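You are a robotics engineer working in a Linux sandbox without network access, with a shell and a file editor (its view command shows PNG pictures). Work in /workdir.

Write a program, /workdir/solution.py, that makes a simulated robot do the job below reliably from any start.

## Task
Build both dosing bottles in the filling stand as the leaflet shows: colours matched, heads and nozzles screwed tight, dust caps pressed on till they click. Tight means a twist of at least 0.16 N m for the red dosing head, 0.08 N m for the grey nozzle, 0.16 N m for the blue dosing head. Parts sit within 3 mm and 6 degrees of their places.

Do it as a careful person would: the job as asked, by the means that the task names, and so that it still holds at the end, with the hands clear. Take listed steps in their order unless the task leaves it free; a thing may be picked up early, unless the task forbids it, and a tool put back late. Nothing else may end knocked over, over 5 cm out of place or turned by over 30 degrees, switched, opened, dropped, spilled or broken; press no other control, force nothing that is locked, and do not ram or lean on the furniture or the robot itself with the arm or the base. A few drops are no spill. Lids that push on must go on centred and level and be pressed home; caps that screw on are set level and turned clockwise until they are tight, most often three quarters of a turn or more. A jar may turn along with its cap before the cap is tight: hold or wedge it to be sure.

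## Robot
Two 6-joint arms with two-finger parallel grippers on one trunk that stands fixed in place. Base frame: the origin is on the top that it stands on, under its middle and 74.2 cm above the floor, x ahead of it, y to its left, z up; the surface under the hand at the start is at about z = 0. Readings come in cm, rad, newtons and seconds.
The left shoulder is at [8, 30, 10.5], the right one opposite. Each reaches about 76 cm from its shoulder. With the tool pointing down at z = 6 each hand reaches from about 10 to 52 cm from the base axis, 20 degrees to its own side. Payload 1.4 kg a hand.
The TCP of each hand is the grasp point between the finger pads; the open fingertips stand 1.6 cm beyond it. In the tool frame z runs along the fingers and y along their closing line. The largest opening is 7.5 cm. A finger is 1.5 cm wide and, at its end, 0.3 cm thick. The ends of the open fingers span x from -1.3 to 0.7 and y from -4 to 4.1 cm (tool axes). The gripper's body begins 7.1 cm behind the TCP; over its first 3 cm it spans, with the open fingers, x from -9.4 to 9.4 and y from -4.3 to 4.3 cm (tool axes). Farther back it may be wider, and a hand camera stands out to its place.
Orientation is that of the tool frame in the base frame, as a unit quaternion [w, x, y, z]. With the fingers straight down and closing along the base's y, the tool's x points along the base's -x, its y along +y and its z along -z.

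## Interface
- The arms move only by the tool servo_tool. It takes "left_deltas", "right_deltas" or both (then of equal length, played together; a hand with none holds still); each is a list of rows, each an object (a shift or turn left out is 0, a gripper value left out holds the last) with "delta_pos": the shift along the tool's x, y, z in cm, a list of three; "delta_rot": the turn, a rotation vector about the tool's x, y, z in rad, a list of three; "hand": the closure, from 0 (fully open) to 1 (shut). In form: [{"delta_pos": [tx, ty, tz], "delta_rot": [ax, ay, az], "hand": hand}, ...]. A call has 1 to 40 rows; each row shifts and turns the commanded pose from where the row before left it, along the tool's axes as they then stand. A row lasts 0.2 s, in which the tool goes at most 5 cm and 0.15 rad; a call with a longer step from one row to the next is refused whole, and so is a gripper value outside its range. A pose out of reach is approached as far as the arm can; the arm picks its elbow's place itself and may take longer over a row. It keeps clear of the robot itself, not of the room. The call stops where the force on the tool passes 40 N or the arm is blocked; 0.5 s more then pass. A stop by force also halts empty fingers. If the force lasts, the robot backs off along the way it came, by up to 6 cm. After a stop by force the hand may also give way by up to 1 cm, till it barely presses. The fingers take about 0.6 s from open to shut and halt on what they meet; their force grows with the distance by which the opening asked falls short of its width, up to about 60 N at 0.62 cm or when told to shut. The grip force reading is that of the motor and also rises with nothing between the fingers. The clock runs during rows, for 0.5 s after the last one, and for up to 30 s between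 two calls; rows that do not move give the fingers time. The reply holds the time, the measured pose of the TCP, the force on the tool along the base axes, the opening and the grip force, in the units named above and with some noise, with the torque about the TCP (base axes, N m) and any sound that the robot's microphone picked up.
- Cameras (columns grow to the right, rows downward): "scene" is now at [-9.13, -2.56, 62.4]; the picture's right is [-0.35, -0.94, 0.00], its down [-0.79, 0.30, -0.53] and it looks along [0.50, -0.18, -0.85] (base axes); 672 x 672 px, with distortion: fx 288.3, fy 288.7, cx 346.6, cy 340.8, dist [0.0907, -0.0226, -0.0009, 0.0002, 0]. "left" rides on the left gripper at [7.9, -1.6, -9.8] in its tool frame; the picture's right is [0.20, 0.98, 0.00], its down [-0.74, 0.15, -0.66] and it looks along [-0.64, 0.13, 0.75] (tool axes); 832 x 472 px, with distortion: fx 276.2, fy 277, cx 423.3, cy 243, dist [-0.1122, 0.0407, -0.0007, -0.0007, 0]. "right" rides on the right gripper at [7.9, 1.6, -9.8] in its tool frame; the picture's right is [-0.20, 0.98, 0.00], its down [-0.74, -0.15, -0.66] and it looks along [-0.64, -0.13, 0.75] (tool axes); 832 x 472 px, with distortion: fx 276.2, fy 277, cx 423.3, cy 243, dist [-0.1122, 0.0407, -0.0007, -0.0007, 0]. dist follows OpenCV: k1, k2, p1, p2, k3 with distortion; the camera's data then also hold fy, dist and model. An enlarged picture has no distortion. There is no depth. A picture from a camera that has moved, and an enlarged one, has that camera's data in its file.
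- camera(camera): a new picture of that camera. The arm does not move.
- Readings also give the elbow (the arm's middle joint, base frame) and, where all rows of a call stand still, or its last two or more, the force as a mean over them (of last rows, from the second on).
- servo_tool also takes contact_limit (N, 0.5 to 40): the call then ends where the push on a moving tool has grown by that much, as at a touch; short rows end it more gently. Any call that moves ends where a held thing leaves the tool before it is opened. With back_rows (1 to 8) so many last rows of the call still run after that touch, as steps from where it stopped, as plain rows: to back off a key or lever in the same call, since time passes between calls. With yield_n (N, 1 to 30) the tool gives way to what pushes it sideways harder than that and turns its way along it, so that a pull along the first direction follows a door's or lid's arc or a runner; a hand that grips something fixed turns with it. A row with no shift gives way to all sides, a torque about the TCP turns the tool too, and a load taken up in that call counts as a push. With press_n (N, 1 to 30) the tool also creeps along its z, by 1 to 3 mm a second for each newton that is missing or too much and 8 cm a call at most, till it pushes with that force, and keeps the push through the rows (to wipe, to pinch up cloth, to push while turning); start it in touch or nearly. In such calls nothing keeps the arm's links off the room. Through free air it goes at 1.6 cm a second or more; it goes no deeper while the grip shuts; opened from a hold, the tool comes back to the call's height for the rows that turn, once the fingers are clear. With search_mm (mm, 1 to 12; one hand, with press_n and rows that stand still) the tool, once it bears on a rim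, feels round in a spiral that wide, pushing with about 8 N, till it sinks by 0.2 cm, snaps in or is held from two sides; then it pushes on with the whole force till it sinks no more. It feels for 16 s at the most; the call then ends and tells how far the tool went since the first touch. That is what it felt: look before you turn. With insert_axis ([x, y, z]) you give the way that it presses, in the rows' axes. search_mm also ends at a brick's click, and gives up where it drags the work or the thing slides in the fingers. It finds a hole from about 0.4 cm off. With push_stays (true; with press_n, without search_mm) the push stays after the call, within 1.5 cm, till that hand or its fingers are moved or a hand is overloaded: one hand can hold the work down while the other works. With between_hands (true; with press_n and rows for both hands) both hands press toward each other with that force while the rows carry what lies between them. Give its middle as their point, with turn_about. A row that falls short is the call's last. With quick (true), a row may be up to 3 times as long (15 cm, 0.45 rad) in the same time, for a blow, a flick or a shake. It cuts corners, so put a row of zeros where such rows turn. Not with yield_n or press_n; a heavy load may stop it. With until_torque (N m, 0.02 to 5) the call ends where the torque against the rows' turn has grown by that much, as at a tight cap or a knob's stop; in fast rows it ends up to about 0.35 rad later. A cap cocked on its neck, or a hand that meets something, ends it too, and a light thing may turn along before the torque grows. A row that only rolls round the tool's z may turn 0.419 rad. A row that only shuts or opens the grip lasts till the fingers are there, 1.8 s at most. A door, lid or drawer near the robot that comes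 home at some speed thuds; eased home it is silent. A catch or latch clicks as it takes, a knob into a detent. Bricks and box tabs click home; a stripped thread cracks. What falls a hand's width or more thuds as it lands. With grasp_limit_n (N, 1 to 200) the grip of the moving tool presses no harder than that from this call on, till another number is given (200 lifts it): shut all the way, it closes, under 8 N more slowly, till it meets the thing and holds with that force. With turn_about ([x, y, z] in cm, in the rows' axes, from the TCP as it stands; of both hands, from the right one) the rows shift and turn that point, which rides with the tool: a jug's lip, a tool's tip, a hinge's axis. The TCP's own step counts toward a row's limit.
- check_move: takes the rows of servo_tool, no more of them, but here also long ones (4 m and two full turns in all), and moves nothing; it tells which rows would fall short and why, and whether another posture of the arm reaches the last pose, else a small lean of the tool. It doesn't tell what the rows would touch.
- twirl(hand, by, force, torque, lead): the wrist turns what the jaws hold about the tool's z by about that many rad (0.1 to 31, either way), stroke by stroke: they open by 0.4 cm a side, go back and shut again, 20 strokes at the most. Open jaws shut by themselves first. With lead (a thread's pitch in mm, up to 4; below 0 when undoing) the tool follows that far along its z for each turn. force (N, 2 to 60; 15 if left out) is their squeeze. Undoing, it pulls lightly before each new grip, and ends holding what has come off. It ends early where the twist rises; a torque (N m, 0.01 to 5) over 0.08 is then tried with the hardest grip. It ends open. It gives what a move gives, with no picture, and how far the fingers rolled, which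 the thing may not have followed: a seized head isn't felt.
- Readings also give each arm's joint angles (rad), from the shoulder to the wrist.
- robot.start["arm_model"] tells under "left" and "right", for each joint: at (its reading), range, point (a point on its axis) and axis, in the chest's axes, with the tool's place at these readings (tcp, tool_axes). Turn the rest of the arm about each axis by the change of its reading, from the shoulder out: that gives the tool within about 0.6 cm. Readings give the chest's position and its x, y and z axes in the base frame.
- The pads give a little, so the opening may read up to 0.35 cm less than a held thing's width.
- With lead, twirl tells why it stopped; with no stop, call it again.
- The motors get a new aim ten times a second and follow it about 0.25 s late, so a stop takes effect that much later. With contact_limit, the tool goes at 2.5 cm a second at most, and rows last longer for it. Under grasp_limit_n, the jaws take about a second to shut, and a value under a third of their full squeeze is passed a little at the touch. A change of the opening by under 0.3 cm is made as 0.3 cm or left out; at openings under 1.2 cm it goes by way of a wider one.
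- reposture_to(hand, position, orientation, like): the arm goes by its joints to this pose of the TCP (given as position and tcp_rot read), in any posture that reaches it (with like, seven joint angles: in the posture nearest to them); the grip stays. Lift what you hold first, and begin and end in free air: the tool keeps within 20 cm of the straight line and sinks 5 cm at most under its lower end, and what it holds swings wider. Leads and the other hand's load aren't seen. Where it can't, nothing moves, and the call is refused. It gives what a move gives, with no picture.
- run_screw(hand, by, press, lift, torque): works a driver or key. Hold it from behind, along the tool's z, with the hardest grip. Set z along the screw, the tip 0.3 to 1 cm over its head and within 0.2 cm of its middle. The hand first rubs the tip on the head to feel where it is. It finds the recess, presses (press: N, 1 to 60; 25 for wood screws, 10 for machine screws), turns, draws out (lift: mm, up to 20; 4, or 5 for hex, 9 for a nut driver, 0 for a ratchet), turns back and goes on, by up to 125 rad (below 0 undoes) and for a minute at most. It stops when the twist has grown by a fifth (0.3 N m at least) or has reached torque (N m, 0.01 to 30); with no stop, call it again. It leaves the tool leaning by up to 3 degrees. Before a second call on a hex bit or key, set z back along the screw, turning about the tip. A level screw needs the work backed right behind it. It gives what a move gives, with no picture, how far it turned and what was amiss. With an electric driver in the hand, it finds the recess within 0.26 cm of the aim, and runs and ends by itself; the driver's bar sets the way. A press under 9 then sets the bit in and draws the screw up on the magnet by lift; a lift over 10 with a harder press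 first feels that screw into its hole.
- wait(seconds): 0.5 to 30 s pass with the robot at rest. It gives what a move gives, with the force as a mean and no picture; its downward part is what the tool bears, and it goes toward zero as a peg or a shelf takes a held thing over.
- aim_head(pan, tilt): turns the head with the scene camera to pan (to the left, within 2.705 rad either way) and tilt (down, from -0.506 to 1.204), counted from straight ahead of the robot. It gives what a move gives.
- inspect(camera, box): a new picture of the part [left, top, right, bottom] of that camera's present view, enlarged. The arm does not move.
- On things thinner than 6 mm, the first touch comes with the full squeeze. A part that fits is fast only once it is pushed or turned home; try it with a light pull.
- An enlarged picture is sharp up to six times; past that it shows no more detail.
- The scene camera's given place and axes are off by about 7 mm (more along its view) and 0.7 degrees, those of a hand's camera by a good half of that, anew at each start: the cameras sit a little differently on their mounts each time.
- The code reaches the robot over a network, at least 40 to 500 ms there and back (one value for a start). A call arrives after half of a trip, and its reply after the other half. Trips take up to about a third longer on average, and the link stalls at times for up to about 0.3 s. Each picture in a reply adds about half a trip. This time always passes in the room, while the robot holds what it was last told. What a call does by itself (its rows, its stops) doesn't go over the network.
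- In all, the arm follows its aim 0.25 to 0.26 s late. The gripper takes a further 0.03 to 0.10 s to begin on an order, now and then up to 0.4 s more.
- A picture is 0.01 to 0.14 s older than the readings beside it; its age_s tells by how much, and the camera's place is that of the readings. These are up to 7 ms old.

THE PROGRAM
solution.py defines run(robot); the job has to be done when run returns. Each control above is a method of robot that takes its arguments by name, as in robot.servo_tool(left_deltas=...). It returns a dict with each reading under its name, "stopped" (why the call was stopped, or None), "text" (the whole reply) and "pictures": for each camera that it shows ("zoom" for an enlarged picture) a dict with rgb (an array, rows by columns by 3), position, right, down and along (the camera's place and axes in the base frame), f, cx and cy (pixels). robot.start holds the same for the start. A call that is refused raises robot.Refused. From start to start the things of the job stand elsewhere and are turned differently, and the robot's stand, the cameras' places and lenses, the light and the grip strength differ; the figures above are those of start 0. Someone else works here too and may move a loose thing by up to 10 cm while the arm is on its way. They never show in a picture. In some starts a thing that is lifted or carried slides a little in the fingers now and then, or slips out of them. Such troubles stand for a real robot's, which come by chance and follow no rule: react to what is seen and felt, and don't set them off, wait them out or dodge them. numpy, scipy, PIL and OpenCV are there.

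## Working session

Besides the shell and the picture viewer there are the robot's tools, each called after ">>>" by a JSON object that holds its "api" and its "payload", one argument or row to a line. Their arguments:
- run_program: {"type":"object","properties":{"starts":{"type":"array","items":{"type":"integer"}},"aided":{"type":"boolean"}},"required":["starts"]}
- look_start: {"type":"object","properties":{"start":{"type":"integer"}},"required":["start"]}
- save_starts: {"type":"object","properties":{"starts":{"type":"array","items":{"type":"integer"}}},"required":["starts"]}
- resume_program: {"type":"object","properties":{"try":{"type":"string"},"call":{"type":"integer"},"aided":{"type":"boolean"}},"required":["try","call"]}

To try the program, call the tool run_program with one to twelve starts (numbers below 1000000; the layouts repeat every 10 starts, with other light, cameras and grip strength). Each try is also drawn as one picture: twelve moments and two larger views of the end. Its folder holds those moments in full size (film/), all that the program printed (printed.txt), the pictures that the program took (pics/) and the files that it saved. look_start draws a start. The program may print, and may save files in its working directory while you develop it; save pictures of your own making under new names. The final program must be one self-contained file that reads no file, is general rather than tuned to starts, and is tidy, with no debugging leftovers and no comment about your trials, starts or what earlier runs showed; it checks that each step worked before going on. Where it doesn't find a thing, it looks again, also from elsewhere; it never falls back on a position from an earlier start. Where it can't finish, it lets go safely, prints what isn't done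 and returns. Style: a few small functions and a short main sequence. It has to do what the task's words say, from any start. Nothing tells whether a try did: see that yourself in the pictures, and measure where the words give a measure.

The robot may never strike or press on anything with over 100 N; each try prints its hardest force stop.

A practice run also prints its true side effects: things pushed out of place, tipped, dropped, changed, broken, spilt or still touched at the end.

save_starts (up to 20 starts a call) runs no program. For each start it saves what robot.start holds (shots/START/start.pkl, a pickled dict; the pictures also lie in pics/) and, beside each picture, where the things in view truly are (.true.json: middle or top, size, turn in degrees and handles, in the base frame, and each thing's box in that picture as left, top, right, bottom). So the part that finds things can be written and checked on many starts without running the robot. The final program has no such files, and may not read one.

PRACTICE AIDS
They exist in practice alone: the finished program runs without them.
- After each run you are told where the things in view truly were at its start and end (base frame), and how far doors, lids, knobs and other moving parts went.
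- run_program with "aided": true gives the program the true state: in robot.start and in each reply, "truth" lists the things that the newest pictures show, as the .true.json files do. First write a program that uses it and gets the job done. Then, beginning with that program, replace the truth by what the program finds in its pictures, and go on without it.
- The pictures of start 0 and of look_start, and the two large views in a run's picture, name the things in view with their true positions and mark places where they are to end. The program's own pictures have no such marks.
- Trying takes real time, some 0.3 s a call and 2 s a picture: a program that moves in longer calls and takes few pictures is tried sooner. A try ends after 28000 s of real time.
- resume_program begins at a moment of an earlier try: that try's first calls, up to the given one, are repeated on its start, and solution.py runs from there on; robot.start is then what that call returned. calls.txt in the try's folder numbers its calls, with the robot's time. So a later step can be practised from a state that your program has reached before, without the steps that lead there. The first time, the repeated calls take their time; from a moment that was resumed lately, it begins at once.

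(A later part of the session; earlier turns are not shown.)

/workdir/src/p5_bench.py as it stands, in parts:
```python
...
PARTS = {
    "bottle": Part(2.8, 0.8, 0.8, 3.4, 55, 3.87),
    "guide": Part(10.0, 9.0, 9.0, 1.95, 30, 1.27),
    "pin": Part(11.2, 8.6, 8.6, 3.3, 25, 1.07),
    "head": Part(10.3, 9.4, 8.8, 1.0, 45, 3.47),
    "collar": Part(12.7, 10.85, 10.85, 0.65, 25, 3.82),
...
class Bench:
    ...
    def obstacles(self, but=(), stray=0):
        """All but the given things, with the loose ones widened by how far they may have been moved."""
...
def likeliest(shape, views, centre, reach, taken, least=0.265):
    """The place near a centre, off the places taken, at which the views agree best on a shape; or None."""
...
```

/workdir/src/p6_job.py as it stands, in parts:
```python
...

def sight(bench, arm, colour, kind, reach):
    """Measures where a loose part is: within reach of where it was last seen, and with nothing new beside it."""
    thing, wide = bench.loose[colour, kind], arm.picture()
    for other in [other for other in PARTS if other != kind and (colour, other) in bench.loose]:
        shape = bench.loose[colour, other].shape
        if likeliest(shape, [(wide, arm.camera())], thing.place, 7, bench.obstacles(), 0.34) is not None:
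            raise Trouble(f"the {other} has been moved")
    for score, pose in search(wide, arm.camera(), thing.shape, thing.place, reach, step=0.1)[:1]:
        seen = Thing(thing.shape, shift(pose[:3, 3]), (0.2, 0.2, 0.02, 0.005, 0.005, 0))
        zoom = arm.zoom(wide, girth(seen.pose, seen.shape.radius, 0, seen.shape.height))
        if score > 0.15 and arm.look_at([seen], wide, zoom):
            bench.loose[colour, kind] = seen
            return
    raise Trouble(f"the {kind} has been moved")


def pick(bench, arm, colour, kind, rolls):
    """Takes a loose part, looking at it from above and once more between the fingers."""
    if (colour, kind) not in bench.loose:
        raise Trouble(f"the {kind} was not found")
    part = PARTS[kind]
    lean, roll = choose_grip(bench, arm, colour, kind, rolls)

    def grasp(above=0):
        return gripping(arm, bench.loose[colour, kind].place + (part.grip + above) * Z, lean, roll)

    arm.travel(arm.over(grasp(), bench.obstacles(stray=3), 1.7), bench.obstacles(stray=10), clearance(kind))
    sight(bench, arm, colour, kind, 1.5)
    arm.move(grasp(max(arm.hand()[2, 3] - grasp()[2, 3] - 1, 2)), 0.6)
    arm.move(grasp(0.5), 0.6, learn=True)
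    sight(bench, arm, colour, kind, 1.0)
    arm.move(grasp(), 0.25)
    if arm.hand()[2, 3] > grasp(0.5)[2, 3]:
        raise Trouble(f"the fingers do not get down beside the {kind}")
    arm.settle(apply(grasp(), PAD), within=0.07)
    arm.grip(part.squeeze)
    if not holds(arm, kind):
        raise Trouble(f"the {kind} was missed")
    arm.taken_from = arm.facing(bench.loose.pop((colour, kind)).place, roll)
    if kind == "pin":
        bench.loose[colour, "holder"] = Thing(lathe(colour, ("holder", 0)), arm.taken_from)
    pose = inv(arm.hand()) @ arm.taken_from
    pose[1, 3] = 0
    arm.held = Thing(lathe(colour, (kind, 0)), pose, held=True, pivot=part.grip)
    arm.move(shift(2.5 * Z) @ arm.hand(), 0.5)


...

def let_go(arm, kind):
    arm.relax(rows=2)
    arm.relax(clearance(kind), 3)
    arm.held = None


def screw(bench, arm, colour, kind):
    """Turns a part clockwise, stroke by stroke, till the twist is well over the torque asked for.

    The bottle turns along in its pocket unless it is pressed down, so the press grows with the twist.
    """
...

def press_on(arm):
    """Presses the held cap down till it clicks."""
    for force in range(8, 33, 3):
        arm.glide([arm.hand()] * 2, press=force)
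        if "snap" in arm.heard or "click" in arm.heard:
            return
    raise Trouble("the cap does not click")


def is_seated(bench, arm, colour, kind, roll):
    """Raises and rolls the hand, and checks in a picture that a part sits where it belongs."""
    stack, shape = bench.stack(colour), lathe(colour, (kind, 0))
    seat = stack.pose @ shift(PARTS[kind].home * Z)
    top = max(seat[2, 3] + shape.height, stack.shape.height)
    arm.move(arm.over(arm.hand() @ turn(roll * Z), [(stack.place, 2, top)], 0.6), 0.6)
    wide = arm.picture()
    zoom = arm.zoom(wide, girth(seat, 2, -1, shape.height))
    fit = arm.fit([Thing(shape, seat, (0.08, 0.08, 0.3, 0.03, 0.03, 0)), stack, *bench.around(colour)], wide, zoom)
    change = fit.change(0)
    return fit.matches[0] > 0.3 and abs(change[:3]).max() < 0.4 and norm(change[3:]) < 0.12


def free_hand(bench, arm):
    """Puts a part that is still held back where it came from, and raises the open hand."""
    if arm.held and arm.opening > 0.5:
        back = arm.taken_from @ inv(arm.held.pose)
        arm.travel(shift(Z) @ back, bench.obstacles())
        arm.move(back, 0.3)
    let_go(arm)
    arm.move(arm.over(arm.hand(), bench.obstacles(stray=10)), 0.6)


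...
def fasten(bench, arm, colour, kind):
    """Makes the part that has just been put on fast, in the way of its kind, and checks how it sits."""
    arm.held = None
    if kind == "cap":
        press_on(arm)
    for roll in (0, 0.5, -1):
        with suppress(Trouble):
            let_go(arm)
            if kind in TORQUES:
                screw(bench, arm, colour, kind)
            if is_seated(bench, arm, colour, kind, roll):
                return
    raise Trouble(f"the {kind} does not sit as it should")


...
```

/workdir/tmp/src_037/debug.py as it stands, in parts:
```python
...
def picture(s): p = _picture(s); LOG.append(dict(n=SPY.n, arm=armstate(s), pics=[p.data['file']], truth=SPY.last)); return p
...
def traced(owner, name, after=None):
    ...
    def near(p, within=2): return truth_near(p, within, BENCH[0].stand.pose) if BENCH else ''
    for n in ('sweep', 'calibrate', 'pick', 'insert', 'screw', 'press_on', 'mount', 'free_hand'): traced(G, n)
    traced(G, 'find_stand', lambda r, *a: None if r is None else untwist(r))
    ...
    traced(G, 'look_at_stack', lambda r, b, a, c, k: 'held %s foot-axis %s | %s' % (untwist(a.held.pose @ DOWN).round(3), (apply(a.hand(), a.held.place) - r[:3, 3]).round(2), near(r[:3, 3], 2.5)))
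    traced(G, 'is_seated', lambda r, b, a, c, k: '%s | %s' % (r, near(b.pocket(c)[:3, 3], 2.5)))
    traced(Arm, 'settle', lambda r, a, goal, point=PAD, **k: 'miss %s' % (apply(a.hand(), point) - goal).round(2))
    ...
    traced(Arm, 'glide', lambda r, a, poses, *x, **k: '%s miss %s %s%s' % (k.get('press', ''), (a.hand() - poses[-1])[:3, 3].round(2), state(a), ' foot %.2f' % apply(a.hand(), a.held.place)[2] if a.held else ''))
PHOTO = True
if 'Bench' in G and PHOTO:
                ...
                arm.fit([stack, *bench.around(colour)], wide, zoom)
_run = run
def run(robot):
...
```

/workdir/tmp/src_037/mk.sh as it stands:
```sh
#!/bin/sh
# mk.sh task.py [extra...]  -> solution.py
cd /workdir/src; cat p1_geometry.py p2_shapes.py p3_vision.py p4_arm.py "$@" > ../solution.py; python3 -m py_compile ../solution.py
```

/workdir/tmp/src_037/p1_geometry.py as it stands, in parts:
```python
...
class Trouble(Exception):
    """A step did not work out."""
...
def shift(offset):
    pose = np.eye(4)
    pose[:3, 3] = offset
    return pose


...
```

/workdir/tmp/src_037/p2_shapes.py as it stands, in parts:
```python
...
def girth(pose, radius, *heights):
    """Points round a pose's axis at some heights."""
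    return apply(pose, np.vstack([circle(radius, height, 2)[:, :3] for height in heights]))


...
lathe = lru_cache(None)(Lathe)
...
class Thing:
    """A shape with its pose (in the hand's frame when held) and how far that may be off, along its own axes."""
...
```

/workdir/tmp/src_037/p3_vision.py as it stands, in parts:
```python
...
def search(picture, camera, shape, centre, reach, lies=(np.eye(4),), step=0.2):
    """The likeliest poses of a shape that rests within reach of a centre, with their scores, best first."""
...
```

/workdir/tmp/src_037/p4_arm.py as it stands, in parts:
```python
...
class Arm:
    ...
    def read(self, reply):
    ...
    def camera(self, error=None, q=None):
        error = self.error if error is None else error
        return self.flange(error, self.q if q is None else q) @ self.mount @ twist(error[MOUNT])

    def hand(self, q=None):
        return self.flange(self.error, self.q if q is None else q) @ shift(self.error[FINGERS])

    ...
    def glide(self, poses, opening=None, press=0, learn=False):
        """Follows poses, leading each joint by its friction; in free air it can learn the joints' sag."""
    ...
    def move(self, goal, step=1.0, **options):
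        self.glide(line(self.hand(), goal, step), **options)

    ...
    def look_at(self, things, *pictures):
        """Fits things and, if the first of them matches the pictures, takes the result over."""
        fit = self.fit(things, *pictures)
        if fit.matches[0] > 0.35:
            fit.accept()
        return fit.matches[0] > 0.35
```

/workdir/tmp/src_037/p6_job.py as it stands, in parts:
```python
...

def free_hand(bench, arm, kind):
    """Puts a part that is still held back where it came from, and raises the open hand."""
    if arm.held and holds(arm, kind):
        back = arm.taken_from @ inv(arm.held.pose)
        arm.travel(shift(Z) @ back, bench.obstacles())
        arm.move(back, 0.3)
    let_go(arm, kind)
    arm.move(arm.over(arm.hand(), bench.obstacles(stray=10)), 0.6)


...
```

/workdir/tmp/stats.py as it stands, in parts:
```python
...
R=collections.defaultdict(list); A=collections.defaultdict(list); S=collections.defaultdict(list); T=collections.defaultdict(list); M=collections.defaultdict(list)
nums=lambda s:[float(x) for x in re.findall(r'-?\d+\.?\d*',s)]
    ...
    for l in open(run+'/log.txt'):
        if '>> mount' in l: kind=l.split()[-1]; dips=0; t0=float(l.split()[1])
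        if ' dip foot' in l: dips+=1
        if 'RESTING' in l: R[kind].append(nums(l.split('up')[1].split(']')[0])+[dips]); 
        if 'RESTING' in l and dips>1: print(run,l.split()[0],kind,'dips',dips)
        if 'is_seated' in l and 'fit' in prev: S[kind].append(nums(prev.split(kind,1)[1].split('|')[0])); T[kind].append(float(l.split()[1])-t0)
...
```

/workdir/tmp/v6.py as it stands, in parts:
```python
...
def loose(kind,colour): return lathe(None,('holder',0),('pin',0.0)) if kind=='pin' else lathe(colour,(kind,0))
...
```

```bash
cd /workdir && python3 - <<'E'
p='src/p6_job.py'; s=open(p).read()
def rep(a,b):
    global s
    assert s.count(a)==1,(s.count(a),a)
    s=s.replace(a,b)
a=s.index('def sight('); b=s.index('def pick(')
s=s[:a]+'''def sight(bench, arm, colour, kind, wide, reach):
    """Measures where a loose part is; it has to be within reach of where it was last seen."""
    thing = bench.loose[colour, kind]
    for score, pose in search(wide, arm.camera(), thing.shape, thing.place, reach, step=0.1)[:1]:
        seen = Thing(thing.shape, shift(pose[:3, 3]), (0.2, 0.2, 0.02, 0.005, 0.005, 0))
        zoom = arm.zoom(wide, girth(seen.pose, seen.shape.radius, 0, seen.shape.height))
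        if score > 0.15 and arm.look_at([seen], wide, zoom):
            bench.loose[colour, kind] = seen
            return
    raise Trouble(f"the {kind} is not where it was")


def check_neighbours(bench, arm, colour, place, wide):
    """Makes sure that no part has been moved near a place since the kit was last surveyed."""
    for kind in PARTS:
        if (colour, kind) in bench.loose:
            shape = bench.loose[colour, kind].shape
            if likeliest(shape, [(wide, arm.camera())], place, 7, bench.obstacles(), least=0.34) is not None:
                raise Trouble(f"the {kind} has been moved")


'''+s[b:]
rep('''    sight(bench, arm, colour, kind, 1.5)
''','''    wide = arm.picture()
    sight(bench, arm, colour, kind, wide, 1.5)
    check_neighbours(bench, arm, colour, bench.loose[colour, kind].place, wide)
''')
rep('''    sight(bench, arm, colour, kind, 1.0)
''','''    sight(bench, arm, colour, kind, arm.picture(), 1.0)
''')
rep('''    arm.held = Thing(lathe(colour, (kind, 0)), pose, held=True, pivot=part.grip)
''','''    arm.held, arm.heard = Thing(lathe(colour, (kind, 0)), pose, held=True, pivot=part.grip), ""
''')
a=s.index('def press_on('); b=s.index('def is_seated(')
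s=s[:a]+'''def press_on(arm):
    """Presses the held cap down, harder and harder till it clicks, and lets go."""
    with suppress(Trouble):
        for force in range(8, 33, 3):
            arm.glide([arm.hand()] * 2, press=force)
            if "snap" in arm.heard or "click" in arm.heard:
                return let_go(arm, "cap")
    let_go(arm, "cap")
    raise Trouble("the cap does not click")


'''+s[b:]
rep('def free_hand(bench, arm):','def free_hand(bench, arm, kind):')
rep('''arm.opening > 0.5:''','''arm.opening > 0.2:''')
rep('''    let_go(arm)
    arm.move(arm.over''','''    let_go(arm, kind)
    arm.move(arm.over''')
rep('''            free_hand(bench, arm)
            survey''','''            free_hand(bench, arm, kind)
            survey''')
rep('''    arm.held = None
    if kind == "cap":
        press_on(arm)
    for roll in (0, 0.5, -1):
        with suppress(Trouble):
            let_go(arm)
            if kind''','''    if kind == "cap":
        press_on(arm)
    for roll in (0, 0.5, -1):
        with suppress(Trouble):
            let_go(arm, kind)
            if kind''')
rep('''            free_hand(bench, arm)
            park''','''            free_hand(bench, arm, kind)
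            park''')
open(p,'w').write(s)
E
sed -n '/^def screw/,$p' src/p6_job.py; grep -h -A6 ">> press_on" runs/037_start11*/log.txt | grep -E "heard|glide [0-9]" | cut -c1-150 | head -40
```

```text
def screw(bench, arm, colour, kind):
    """Turns a part clockwise, stroke by stroke, till the twist is well over the torque asked for.

    The bottle turns along in its pocket unless it is pressed down, so the press grows with the twist.
    """
    part, axis = PARTS[kind], bench.stack(colour).pose
    height, idle, press, tight = part.rests + part.grip, [0.05, 0.05], 9, 0

    def turning(height, rolls):
        return [gripping(arm, apply(axis, height * Z), lean, roll) for roll in rolls]

    for span, lean in product((1.5, 1.0, 0.6), (0, 0.1, 0.2)):
        poses = turning(height + 0.3, np.linspace(span, -span, 5))
        if max(map(arm.tips, poses)) == 0 and arm.allows(poses):
            break
    arm.move(turning(height, [arm.roll()])[0], 0.6)
    for _ in range(int(15 / span)):
        arm.get_in_step(anyway=True)
        arm.glide(turning(height, [*np.arange(arm.roll(), span, 0.125), span]))
        arm.settle(apply(axis, height * Z), within=0.07, height=0.15)
        arm.grip(part.squeeze)
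        if not holds(arm, kind):
            raise Trouble(f"the {kind} is not where it was put")
        for rolls in np.array_split(np.arange(span, -span, -0.1) - 0.1, round(span * 2.5)):
            arm.glide(turning(apply(arm.hand(), PAD)[2], rolls), press=press)
            twist_gain = arm.moment[2] - np.median(idle)
            if twist_gain < 0.07:
                idle.append(arm.moment[2])
            elif twist_gain < TORQUES[kind] + 0.07:
                press = min(press + 4, 21)
            else:
                tight += 1
            if tight == 2:
                return let_go(arm, kind)
        let_go(arm, kind)
        height = max(height - 0.15 * span * (part.rests - part.home), part.home + part.grip)
    raise Trouble(f"the {kind} does not get tight")


def press_on(arm):
    """Presses the held cap down, harder and harder till it clicks, and lets go."""
    with suppress(Trouble):
        for force in range(8, 33, 3):
            arm.glide([arm.hand()] * 2, press=force)
            if "snap" in arm.heard or "click" in arm.heard:
                return let_go(arm, "cap")
    let_go(arm, "cap")
    raise Trouble("the cap does not click")


def is_seated(bench, arm, colour, kind, roll):
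    """Raises and rolls the hand, and checks in a picture that a part sits where it belongs."""
    stack, shape = bench.stack(colour), lathe(colour, (kind, 0))
    seat = stack.pose @ shift(PARTS[kind].home * Z)
    top = max(seat[2, 3] + shape.height, stack.shape.height)
    arm.move(arm.over(arm.hand() @ turn(roll * Z), [(stack.place, 2, top)], 0.6), 0.6)
    wide = arm.picture()
    zoom = arm.zoom(wide, girth(seat, 2, -1, shape.height))
    fit = arm.fit([Thing(shape, seat, (0.08, 0.08, 0.3, 0.03, 0.03, 0)), stack, *bench.around(colour)], wide, zoom)
    change = fit.change(0)
    return fit.matches[0] > 0.3 and abs(change[:3]).max() < 0.4 and norm(change[3:]) < 0.12


def free_hand(bench, arm, kind):
    """Puts a part that is still held back where it came from, and raises the open hand."""
    if arm.held and arm.opening > 0.2:
        back = arm.taken_from @ inv(arm.held.pose)
        arm.travel(shift(Z) @ back, bench.obstacles())
        arm.move(back, 0.3)
    let_go(arm, kind)
    arm.move(arm.over(arm.hand(), bench.obstacles(stray=10)), 0.6)


def put_on(bench, arm, colour, kind):
    """Brings a part to its place; after a mishap it looks round again and tries with the hand turned otherwise."""
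    for liking in (0, 0, 0, 0.8, -0.8, 1.5):
        rolls = sorted(ROLLS, key=lambda roll: abs(roll - liking))
        try:
            pick(bench, arm, colour, kind, rolls)
            return insert(bench, arm, colour, kind, rolls)
        except Trouble as trouble:
            print(f"{colour} bottle: {trouble}")
            free_hand(bench, arm, kind)
            survey(bench, arm, colour, bench.trays[colour])
    raise Trouble(f"the {kind} could not be put on")


def fasten(bench, arm, colour, kind):
    """Makes the part that has just been put on fast, in the way of its kind, and checks how it sits."""
    if kind == "cap":
        press_on(arm)
    for roll in (0, 0.5, -1):
        with suppress(Trouble):
            let_go(arm, kind)
            if kind in TORQUES:
                screw(bench, arm, colour, kind)
            if is_seated(bench, arm, colour, kind, roll):
                return
    raise Trouble(f"the {kind} does not sit as it should")


def run(robot):
    bench, workers, steps = None, {}, list(product(PARTS, Stand.POCKETS))
    try:
        bench, workers = set_up(robot)
        while steps:
            kind, colour = steps[0]
            put_on(bench, workers[colour], colour, kind)
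            fasten(bench, workers[colour], colour, kind)
            bench.built[colour].append(kind)
            steps.pop(0)
            if len(set(workers.values())) > 1:
                park(workers[colour], bench.obstacles(stray=10))
    except (Trouble, robot.Refused) as trouble:
        print(f"Stopped: {trouble}. Not done:", ", ".join(f"{kind} ({colour})" for kind, colour in steps))
    for arm in set(workers.values()):
        with suppress(Trouble, robot.Refused):
            free_hand(bench, arm, kind)
            park(arm, bench.obstacles(stray=10))
 980 1441.7    glide 8 miss [-0.05 -0.01 -0.07] tcp [ 22.48 -11.4   14.38] F [0.5 0.1 4.4] Mz -0.01 open 3.09 foot 11.69
 981 1443.2    glide 11 miss [-0.03 -0.02 -0.04] tcp [ 22.45 -11.42  14.34] F [1.  0.2 9.2] Mz -0.02 open 3.09 foot 11.65
 982 1444.6    glide 14 miss [-0.03 -0.03 -0.08] tcp [ 22.42 -11.45  14.26] F [ 0.6  1.3 11.4] Mz 0.00 open 3.09 foot 11.58
   !! call 983 heard snap
 983 1446.0    glide 17 miss [-0.02 -0.02 -0.07] tcp [ 22.4  -11.47  14.2 ] F [ 1.3 -0.2 14.4] Mz -0.01 open 3.09 foot 11.51
1018 1495.1    glide 8 miss [-0.05  0.03 -0.04] tcp [ 24.89 -22.29  14.26] F [0.6 0.  4.4] Mz -0.02 open 3.09 foot 11.74
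1019 1496.5    glide 11 miss [-0.03 -0.05 -0.06] tcp [ 24.86 -22.35  14.2 ] F [0.1 0.3 8.4] Mz 0.01 open 3.09 foot 11.68
1020 1497.9    glide 14 miss [-0.02  0.01 -0.01] tcp [ 24.84 -22.33  14.19] F [ 0.7 -0.1 10.3] Mz -0.01 open 3.09 foot 11.66
   !! call 1021 heard snap
1021 1499.3    glide 17 miss [-0.03  0.   -0.1 ] tcp [ 24.81 -22.33  14.09] F [ 0.8  1.3 15.4] Mz -0.06 open 3.09 foot 11.57
1068 1828.8    glide 8 miss [ 0.04  0.   -0.08] tcp [19.26  7.55 14.44] F [ 0.2 -0.2  4.5] Mz 0.02 open 3.09 foot 11.77
1069 1830.3    glide 11 miss [ 0.01  0.   -0.04] tcp [19.27  7.56 14.4 ] F [-1.6  1.3  8.2] Mz -0.03 open 3.09 foot 11.73
1070 1831.8    glide 14 miss [-0.06 -0.01 -0.02] tcp [19.21  7.55 14.39] F [ 0.5  0.8 11.2] Mz -0.03 open 3.09 foot 11.72
   !! call 1071 heard snap
1071 1833.3    glide 17 miss [ 0.   -0.01 -0.08] tcp [19.21  7.54 14.31] F [ 0.   0.1 15.6] Mz -0.02 open 3.09 foot 11.64
1133 1908.4    glide 8 miss [-0.02 -0.01 -0.07] tcp [14.95 -2.93 14.36] F [0.5 0.6 5.4] Mz 0.03 open 3.04 foot 11.76
1134 1909.9    glide 11 miss [ 0.   -0.   -0.04] tcp [14.95 -2.93 14.32] F [ 0.2 -0.4  7.4] Mz -0.01 open 3.04 foot 11.72
1135 1911.4    glide 14 miss [ 0.   -0.   -0.03] tcp [14.95 -2.93 14.29] F [ 0.  -0.1 10.8] Mz 0.01 open 3.04 foot 11.69
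   !! call 1136 heard snap
1136 1912.9    glide 17 miss [ 0.01  0.02 -0.11] tcp [14.96 -2.91 14.18] F [ 0.5  0.5 15.1] Mz 0.03 open 3.04 foot 11.58
 991 1724.0    glide 8 miss [ 0.   -0.   -0.01] tcp [ 21.6  -33.58  14.34] F [1.  0.  5.1] Mz 0.00 open 3.10 foot 11.80
 992 1725.6    glide 11 miss [-0.    0.01 -0.02] tcp [ 21.6  -33.58  14.32] F [ 0.2 -0.6  8.2] Mz 0.02 open 3.10 foot 11.78
   !! call 993 heard snap
 993 1727.2    glide 14 miss [ 0.01  0.   -0.13] tcp [ 21.6  -33.58  14.19] F [ 0.9  0.2 12. ] Mz 0.02 open 3.10 foot 11.65
1031 1782.3    glide 8 miss [ 0.01  0.01 -0.03] tcp [ 24.21 -44.39  14.28] F [-0.4 -0.4  5.3] Mz -0.01 open 3.04 foot 11.78
1032 1783.9    glide 11 miss [-0.01  0.   -0.02] tcp [ 24.2  -44.39  14.26] F [0.6 0.4 9.4] Mz -0.03 open 3.04 foot 11.76
1033 1785.5    glide 14 miss [ 0.01  0.01 -0.03] tcp [ 24.21 -44.38  14.22] F [-0.2 -0.8 11.7] Mz -0.02 open 3.04 foot 11.73
   !! call 1034 heard snap
1034 1787.1    glide 17 miss [ 0.04  0.04 -0.1 ] tcp [ 24.24 -44.34  14.12] F [ 0.3  0.7 16. ] Mz -0.01 open 3.04 foot 11.63
 921 1611.7    glide 8 miss [ 0.   -0.   -0.01] tcp [ 23.45 -33.08  14.36] F [ 0.5 -0.4  5.5] Mz 0.04 open 3.12 foot 11.77
 922 1613.3    glide 11 miss [ 0.   -0.   -0.01] tcp [ 23.45 -33.08  14.35] F [ 0.4 -0.7  8.7] Mz -0.02 open 3.12 foot 11.76
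   !! call 923 heard snap
 923 1614.8    glide 14 miss [ 0.02  0.01 -0.1 ] tcp [ 23.48 -33.08  14.24] F [ 0.1 -0.9 12.5] Mz 0.01 open 3.12 foot 11.65
 959 1666.0    glide 8 miss [ 0.03  0.02 -0.03] tcp [ 17.73 -42.59  14.24] F [ 0.3 -0.1  5.9] Mz 0.01 open 3.08 foot 11.74
 960 1667.6    glide 11 miss [ 0.01  0.   -0.02] tcp [ 17.75 -42.58  14.23] F [0.9 0.2 8.4] Mz 0.06 open 3.08 foot 11.73
   !! call 961 heard snap
 961 1669.2    glide 14 miss [-0.01 -0.   -0.1 ] tcp [ 17.74 -42.59  14.13] F [-0.5 -1.1 11.9] Mz 0.01 open 3.08 foot 11.63
 910 1637.9    glide 8 miss [-0.05 -0.01 -0.05] tcp [ 20.98 -32.17  14.32] F [-0.4  0.6  7.2] Mz -0.03 open 3.05 foot 11.79
 911 1639.6    glide 11 miss [-0.07  0.02 -0.07] tcp [ 20.91 -32.16  14.26] F [-0.6  1.2  9.5] Mz 0.00 open 3.05 foot 11.72
 912 1641.2    glide 14 miss [-0.04 -0.01 -0.02] tcp [ 20.87 -32.17  14.23] F [0.3 0.8 9.9] Mz -0.03 open 3.05 foot 11.70
```

```bash
cd /workdir && cat > tmp/mz.py <<'E'
import sys,re,numpy as np
for run in sys.argv[1:]:
    out=[]; cur=None
    for l in open(run+'/log.txt'):
        if '>> screw' in l: cur=[]; out.append((l.split()[-1],cur))
        if 'is_seated' in l: cur=None
        m=re.search(r'glide (\d+) miss.*Mz (-?[\d.]+)',l)
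        if m and cur is not None: cur.append(float(m[2]))
    print(run[5:],' | '.join('%s n%d idle %.2f max %.2f last %s'%(k[0],len(v),np.median(v[:-5]),max(v[:-5]),' '.join('%d'%round(100*x) for x in v[-4:])) for k,v in out if len(v)>6))
E
python3 tmp/mz.py runs/037_start1*
```

```text
037_start110 h n20 idle 0.06 max 0.11 last 16 14 33 31 | h n20 idle 0.06 max 0.09 last 14 23 33 33 | n n30 idle 0.05 max 0.11 last 13 27 17 23 | n n29 idle 0.04 max 0.07 last 14 18 43 26
037_start111 h n21 idle 0.05 max 0.09 last 20 26 31 33 | h n23 idle 0.07 max 0.23 last 32 26 24 33 | n n28 idle 0.04 max 0.08 last 7 12 21 27 | n n28 idle 0.04 max 0.09 last 11 17 26 26
037_start112 h n21 idle 0.06 max 0.10 last 28 26 29 33 | h n21 idle 0.06 max 0.10 last 17 27 39 34 | n n21 idle 0.04 max 0.08 last 7 17 26 22 | n n29 idle 0.04 max 0.08 last 11 17 23 31
037_start113 h n20 idle 0.06 max 0.07 last 22 26 35 38 | h n21 idle 0.06 max 0.09 last 19 16 40 35 | n n21 idle 0.04 max 0.06 last 2 19 17 23 | n n21 idle 0.04 max 0.11 last 2 12 26 23
037_start114 h n20 idle 0.07 max 0.09 last 20 17 36 41 | h n20 idle 0.06 max 0.10 last 20 27 30 39 | n n21 idle 0.04 max 0.08 last 5 18 27 22 | n n28 idle 0.05 max 0.06 last 11 18 24 35
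037_start115 h n19 idle 0.05 max 0.10 last 4 21 28 28 | h n20 idle 0.05 max 0.09 last 21 26 36 34 | n n28 idle 0.04 max 0.08 last 11 18 31 27 | n n28 idle 0.05 max 0.09 last 7 17 28 23
037_start116 h n22 idle 0.05 max 0.12 last 23 34 22 32 | h n23 idle 0.07 max 0.21 last 27 29 30 39 | n n27 idle 0.04 max 0.08 last -1 11 21 22 | n n22 idle 0.04 max 0.07 last 17 15 32 26
037_start117 h n21 idle 0.04 max 0.09 last 21 32 25 30 | h n23 idle 0.05 max 0.22 last 39 25 25 30 | n n21 idle 0.04 max 0.07 last 3 15 22 24 | n n28 idle 0.05 max 0.08 last 15 18 26 26
037_start118 h n21 idle 0.07 max 0.08 last 22 26 32 32 | h n21 idle 0.06 max 0.10 last 21 30 23 36 | n n21 idle 0.04 max 0.08 last 5 14 22 20 | n n28 idle 0.05 max 0.07 last 16 18 31 25
037_start119 h n20 idle 0.06 max 0.10 last 19 16 35 33 | h n20 idle 0.05 max 0.08 last 23 13 33 39 | n n27 idle 0.04 max 0.07 last 4 13 23 22 | n n27 idle 0.04 max 0.13 last 5 10 27 37
037_start120 h n20 idle 0.06 max 0.09 last 19 21 34 35 | h n19 idle 0.06 max 0.09 last 5 17 29 30 | n n28 idle 0.04 max 0.09 last 12 18 26 36 | n n28 idle 0.04 max 0.08 last 11 18 22 26
037_start122 h n20 idle 0.06 max 0.12 last 19 30 24 30 | h n22 idle 0.06 max 0.18 last 23 27 43 36 | n n21 idle 0.04 max 0.06 last 5 15 27 31 | n n28 idle 0.04 max 0.10 last 15 18 27 22
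```

```bash
cd /workdir && python3 - <<'E'
p='src/debug.py'; s=open(p).read()
s=s.replace("'press_on', 'mount', 'free_hand')","'press_on', 'put_on', 'fasten', 'free_hand', 'check_neighbours', 'park')")
s=s.replace("traced(G, 'is_seated', lambda r, b, a, c, k:","traced(G, 'is_seated', lambda r, b, a, c, k, *x:")
a=s.index('PHOTO = True'); b=s.index('_run = run')
s=s[:a]+s[b:]
open(p,'w').write(s)
p='tmp/stats.py'; s=open(p).read()
s=s.replace("'>> mount'","'>> put_on'")
s=s.replace("if 'RESTING' in l: R[kind].append(nums(l.split('up')[1].split(']')[0])+[dips]); ","if '>> fasten' in l: R[kind].append([0,0,0,dips])").replace("if 'RESTING' in l and dips>1","if '>> fasten' in l and dips>1")
open(p,'w').write(s)
E
sh src/mk.sh p5_bench.py p6_job.py debug.py; python3 -m pyflakes solution.py 2>/dev/null | head
```

```text
(no output)
```

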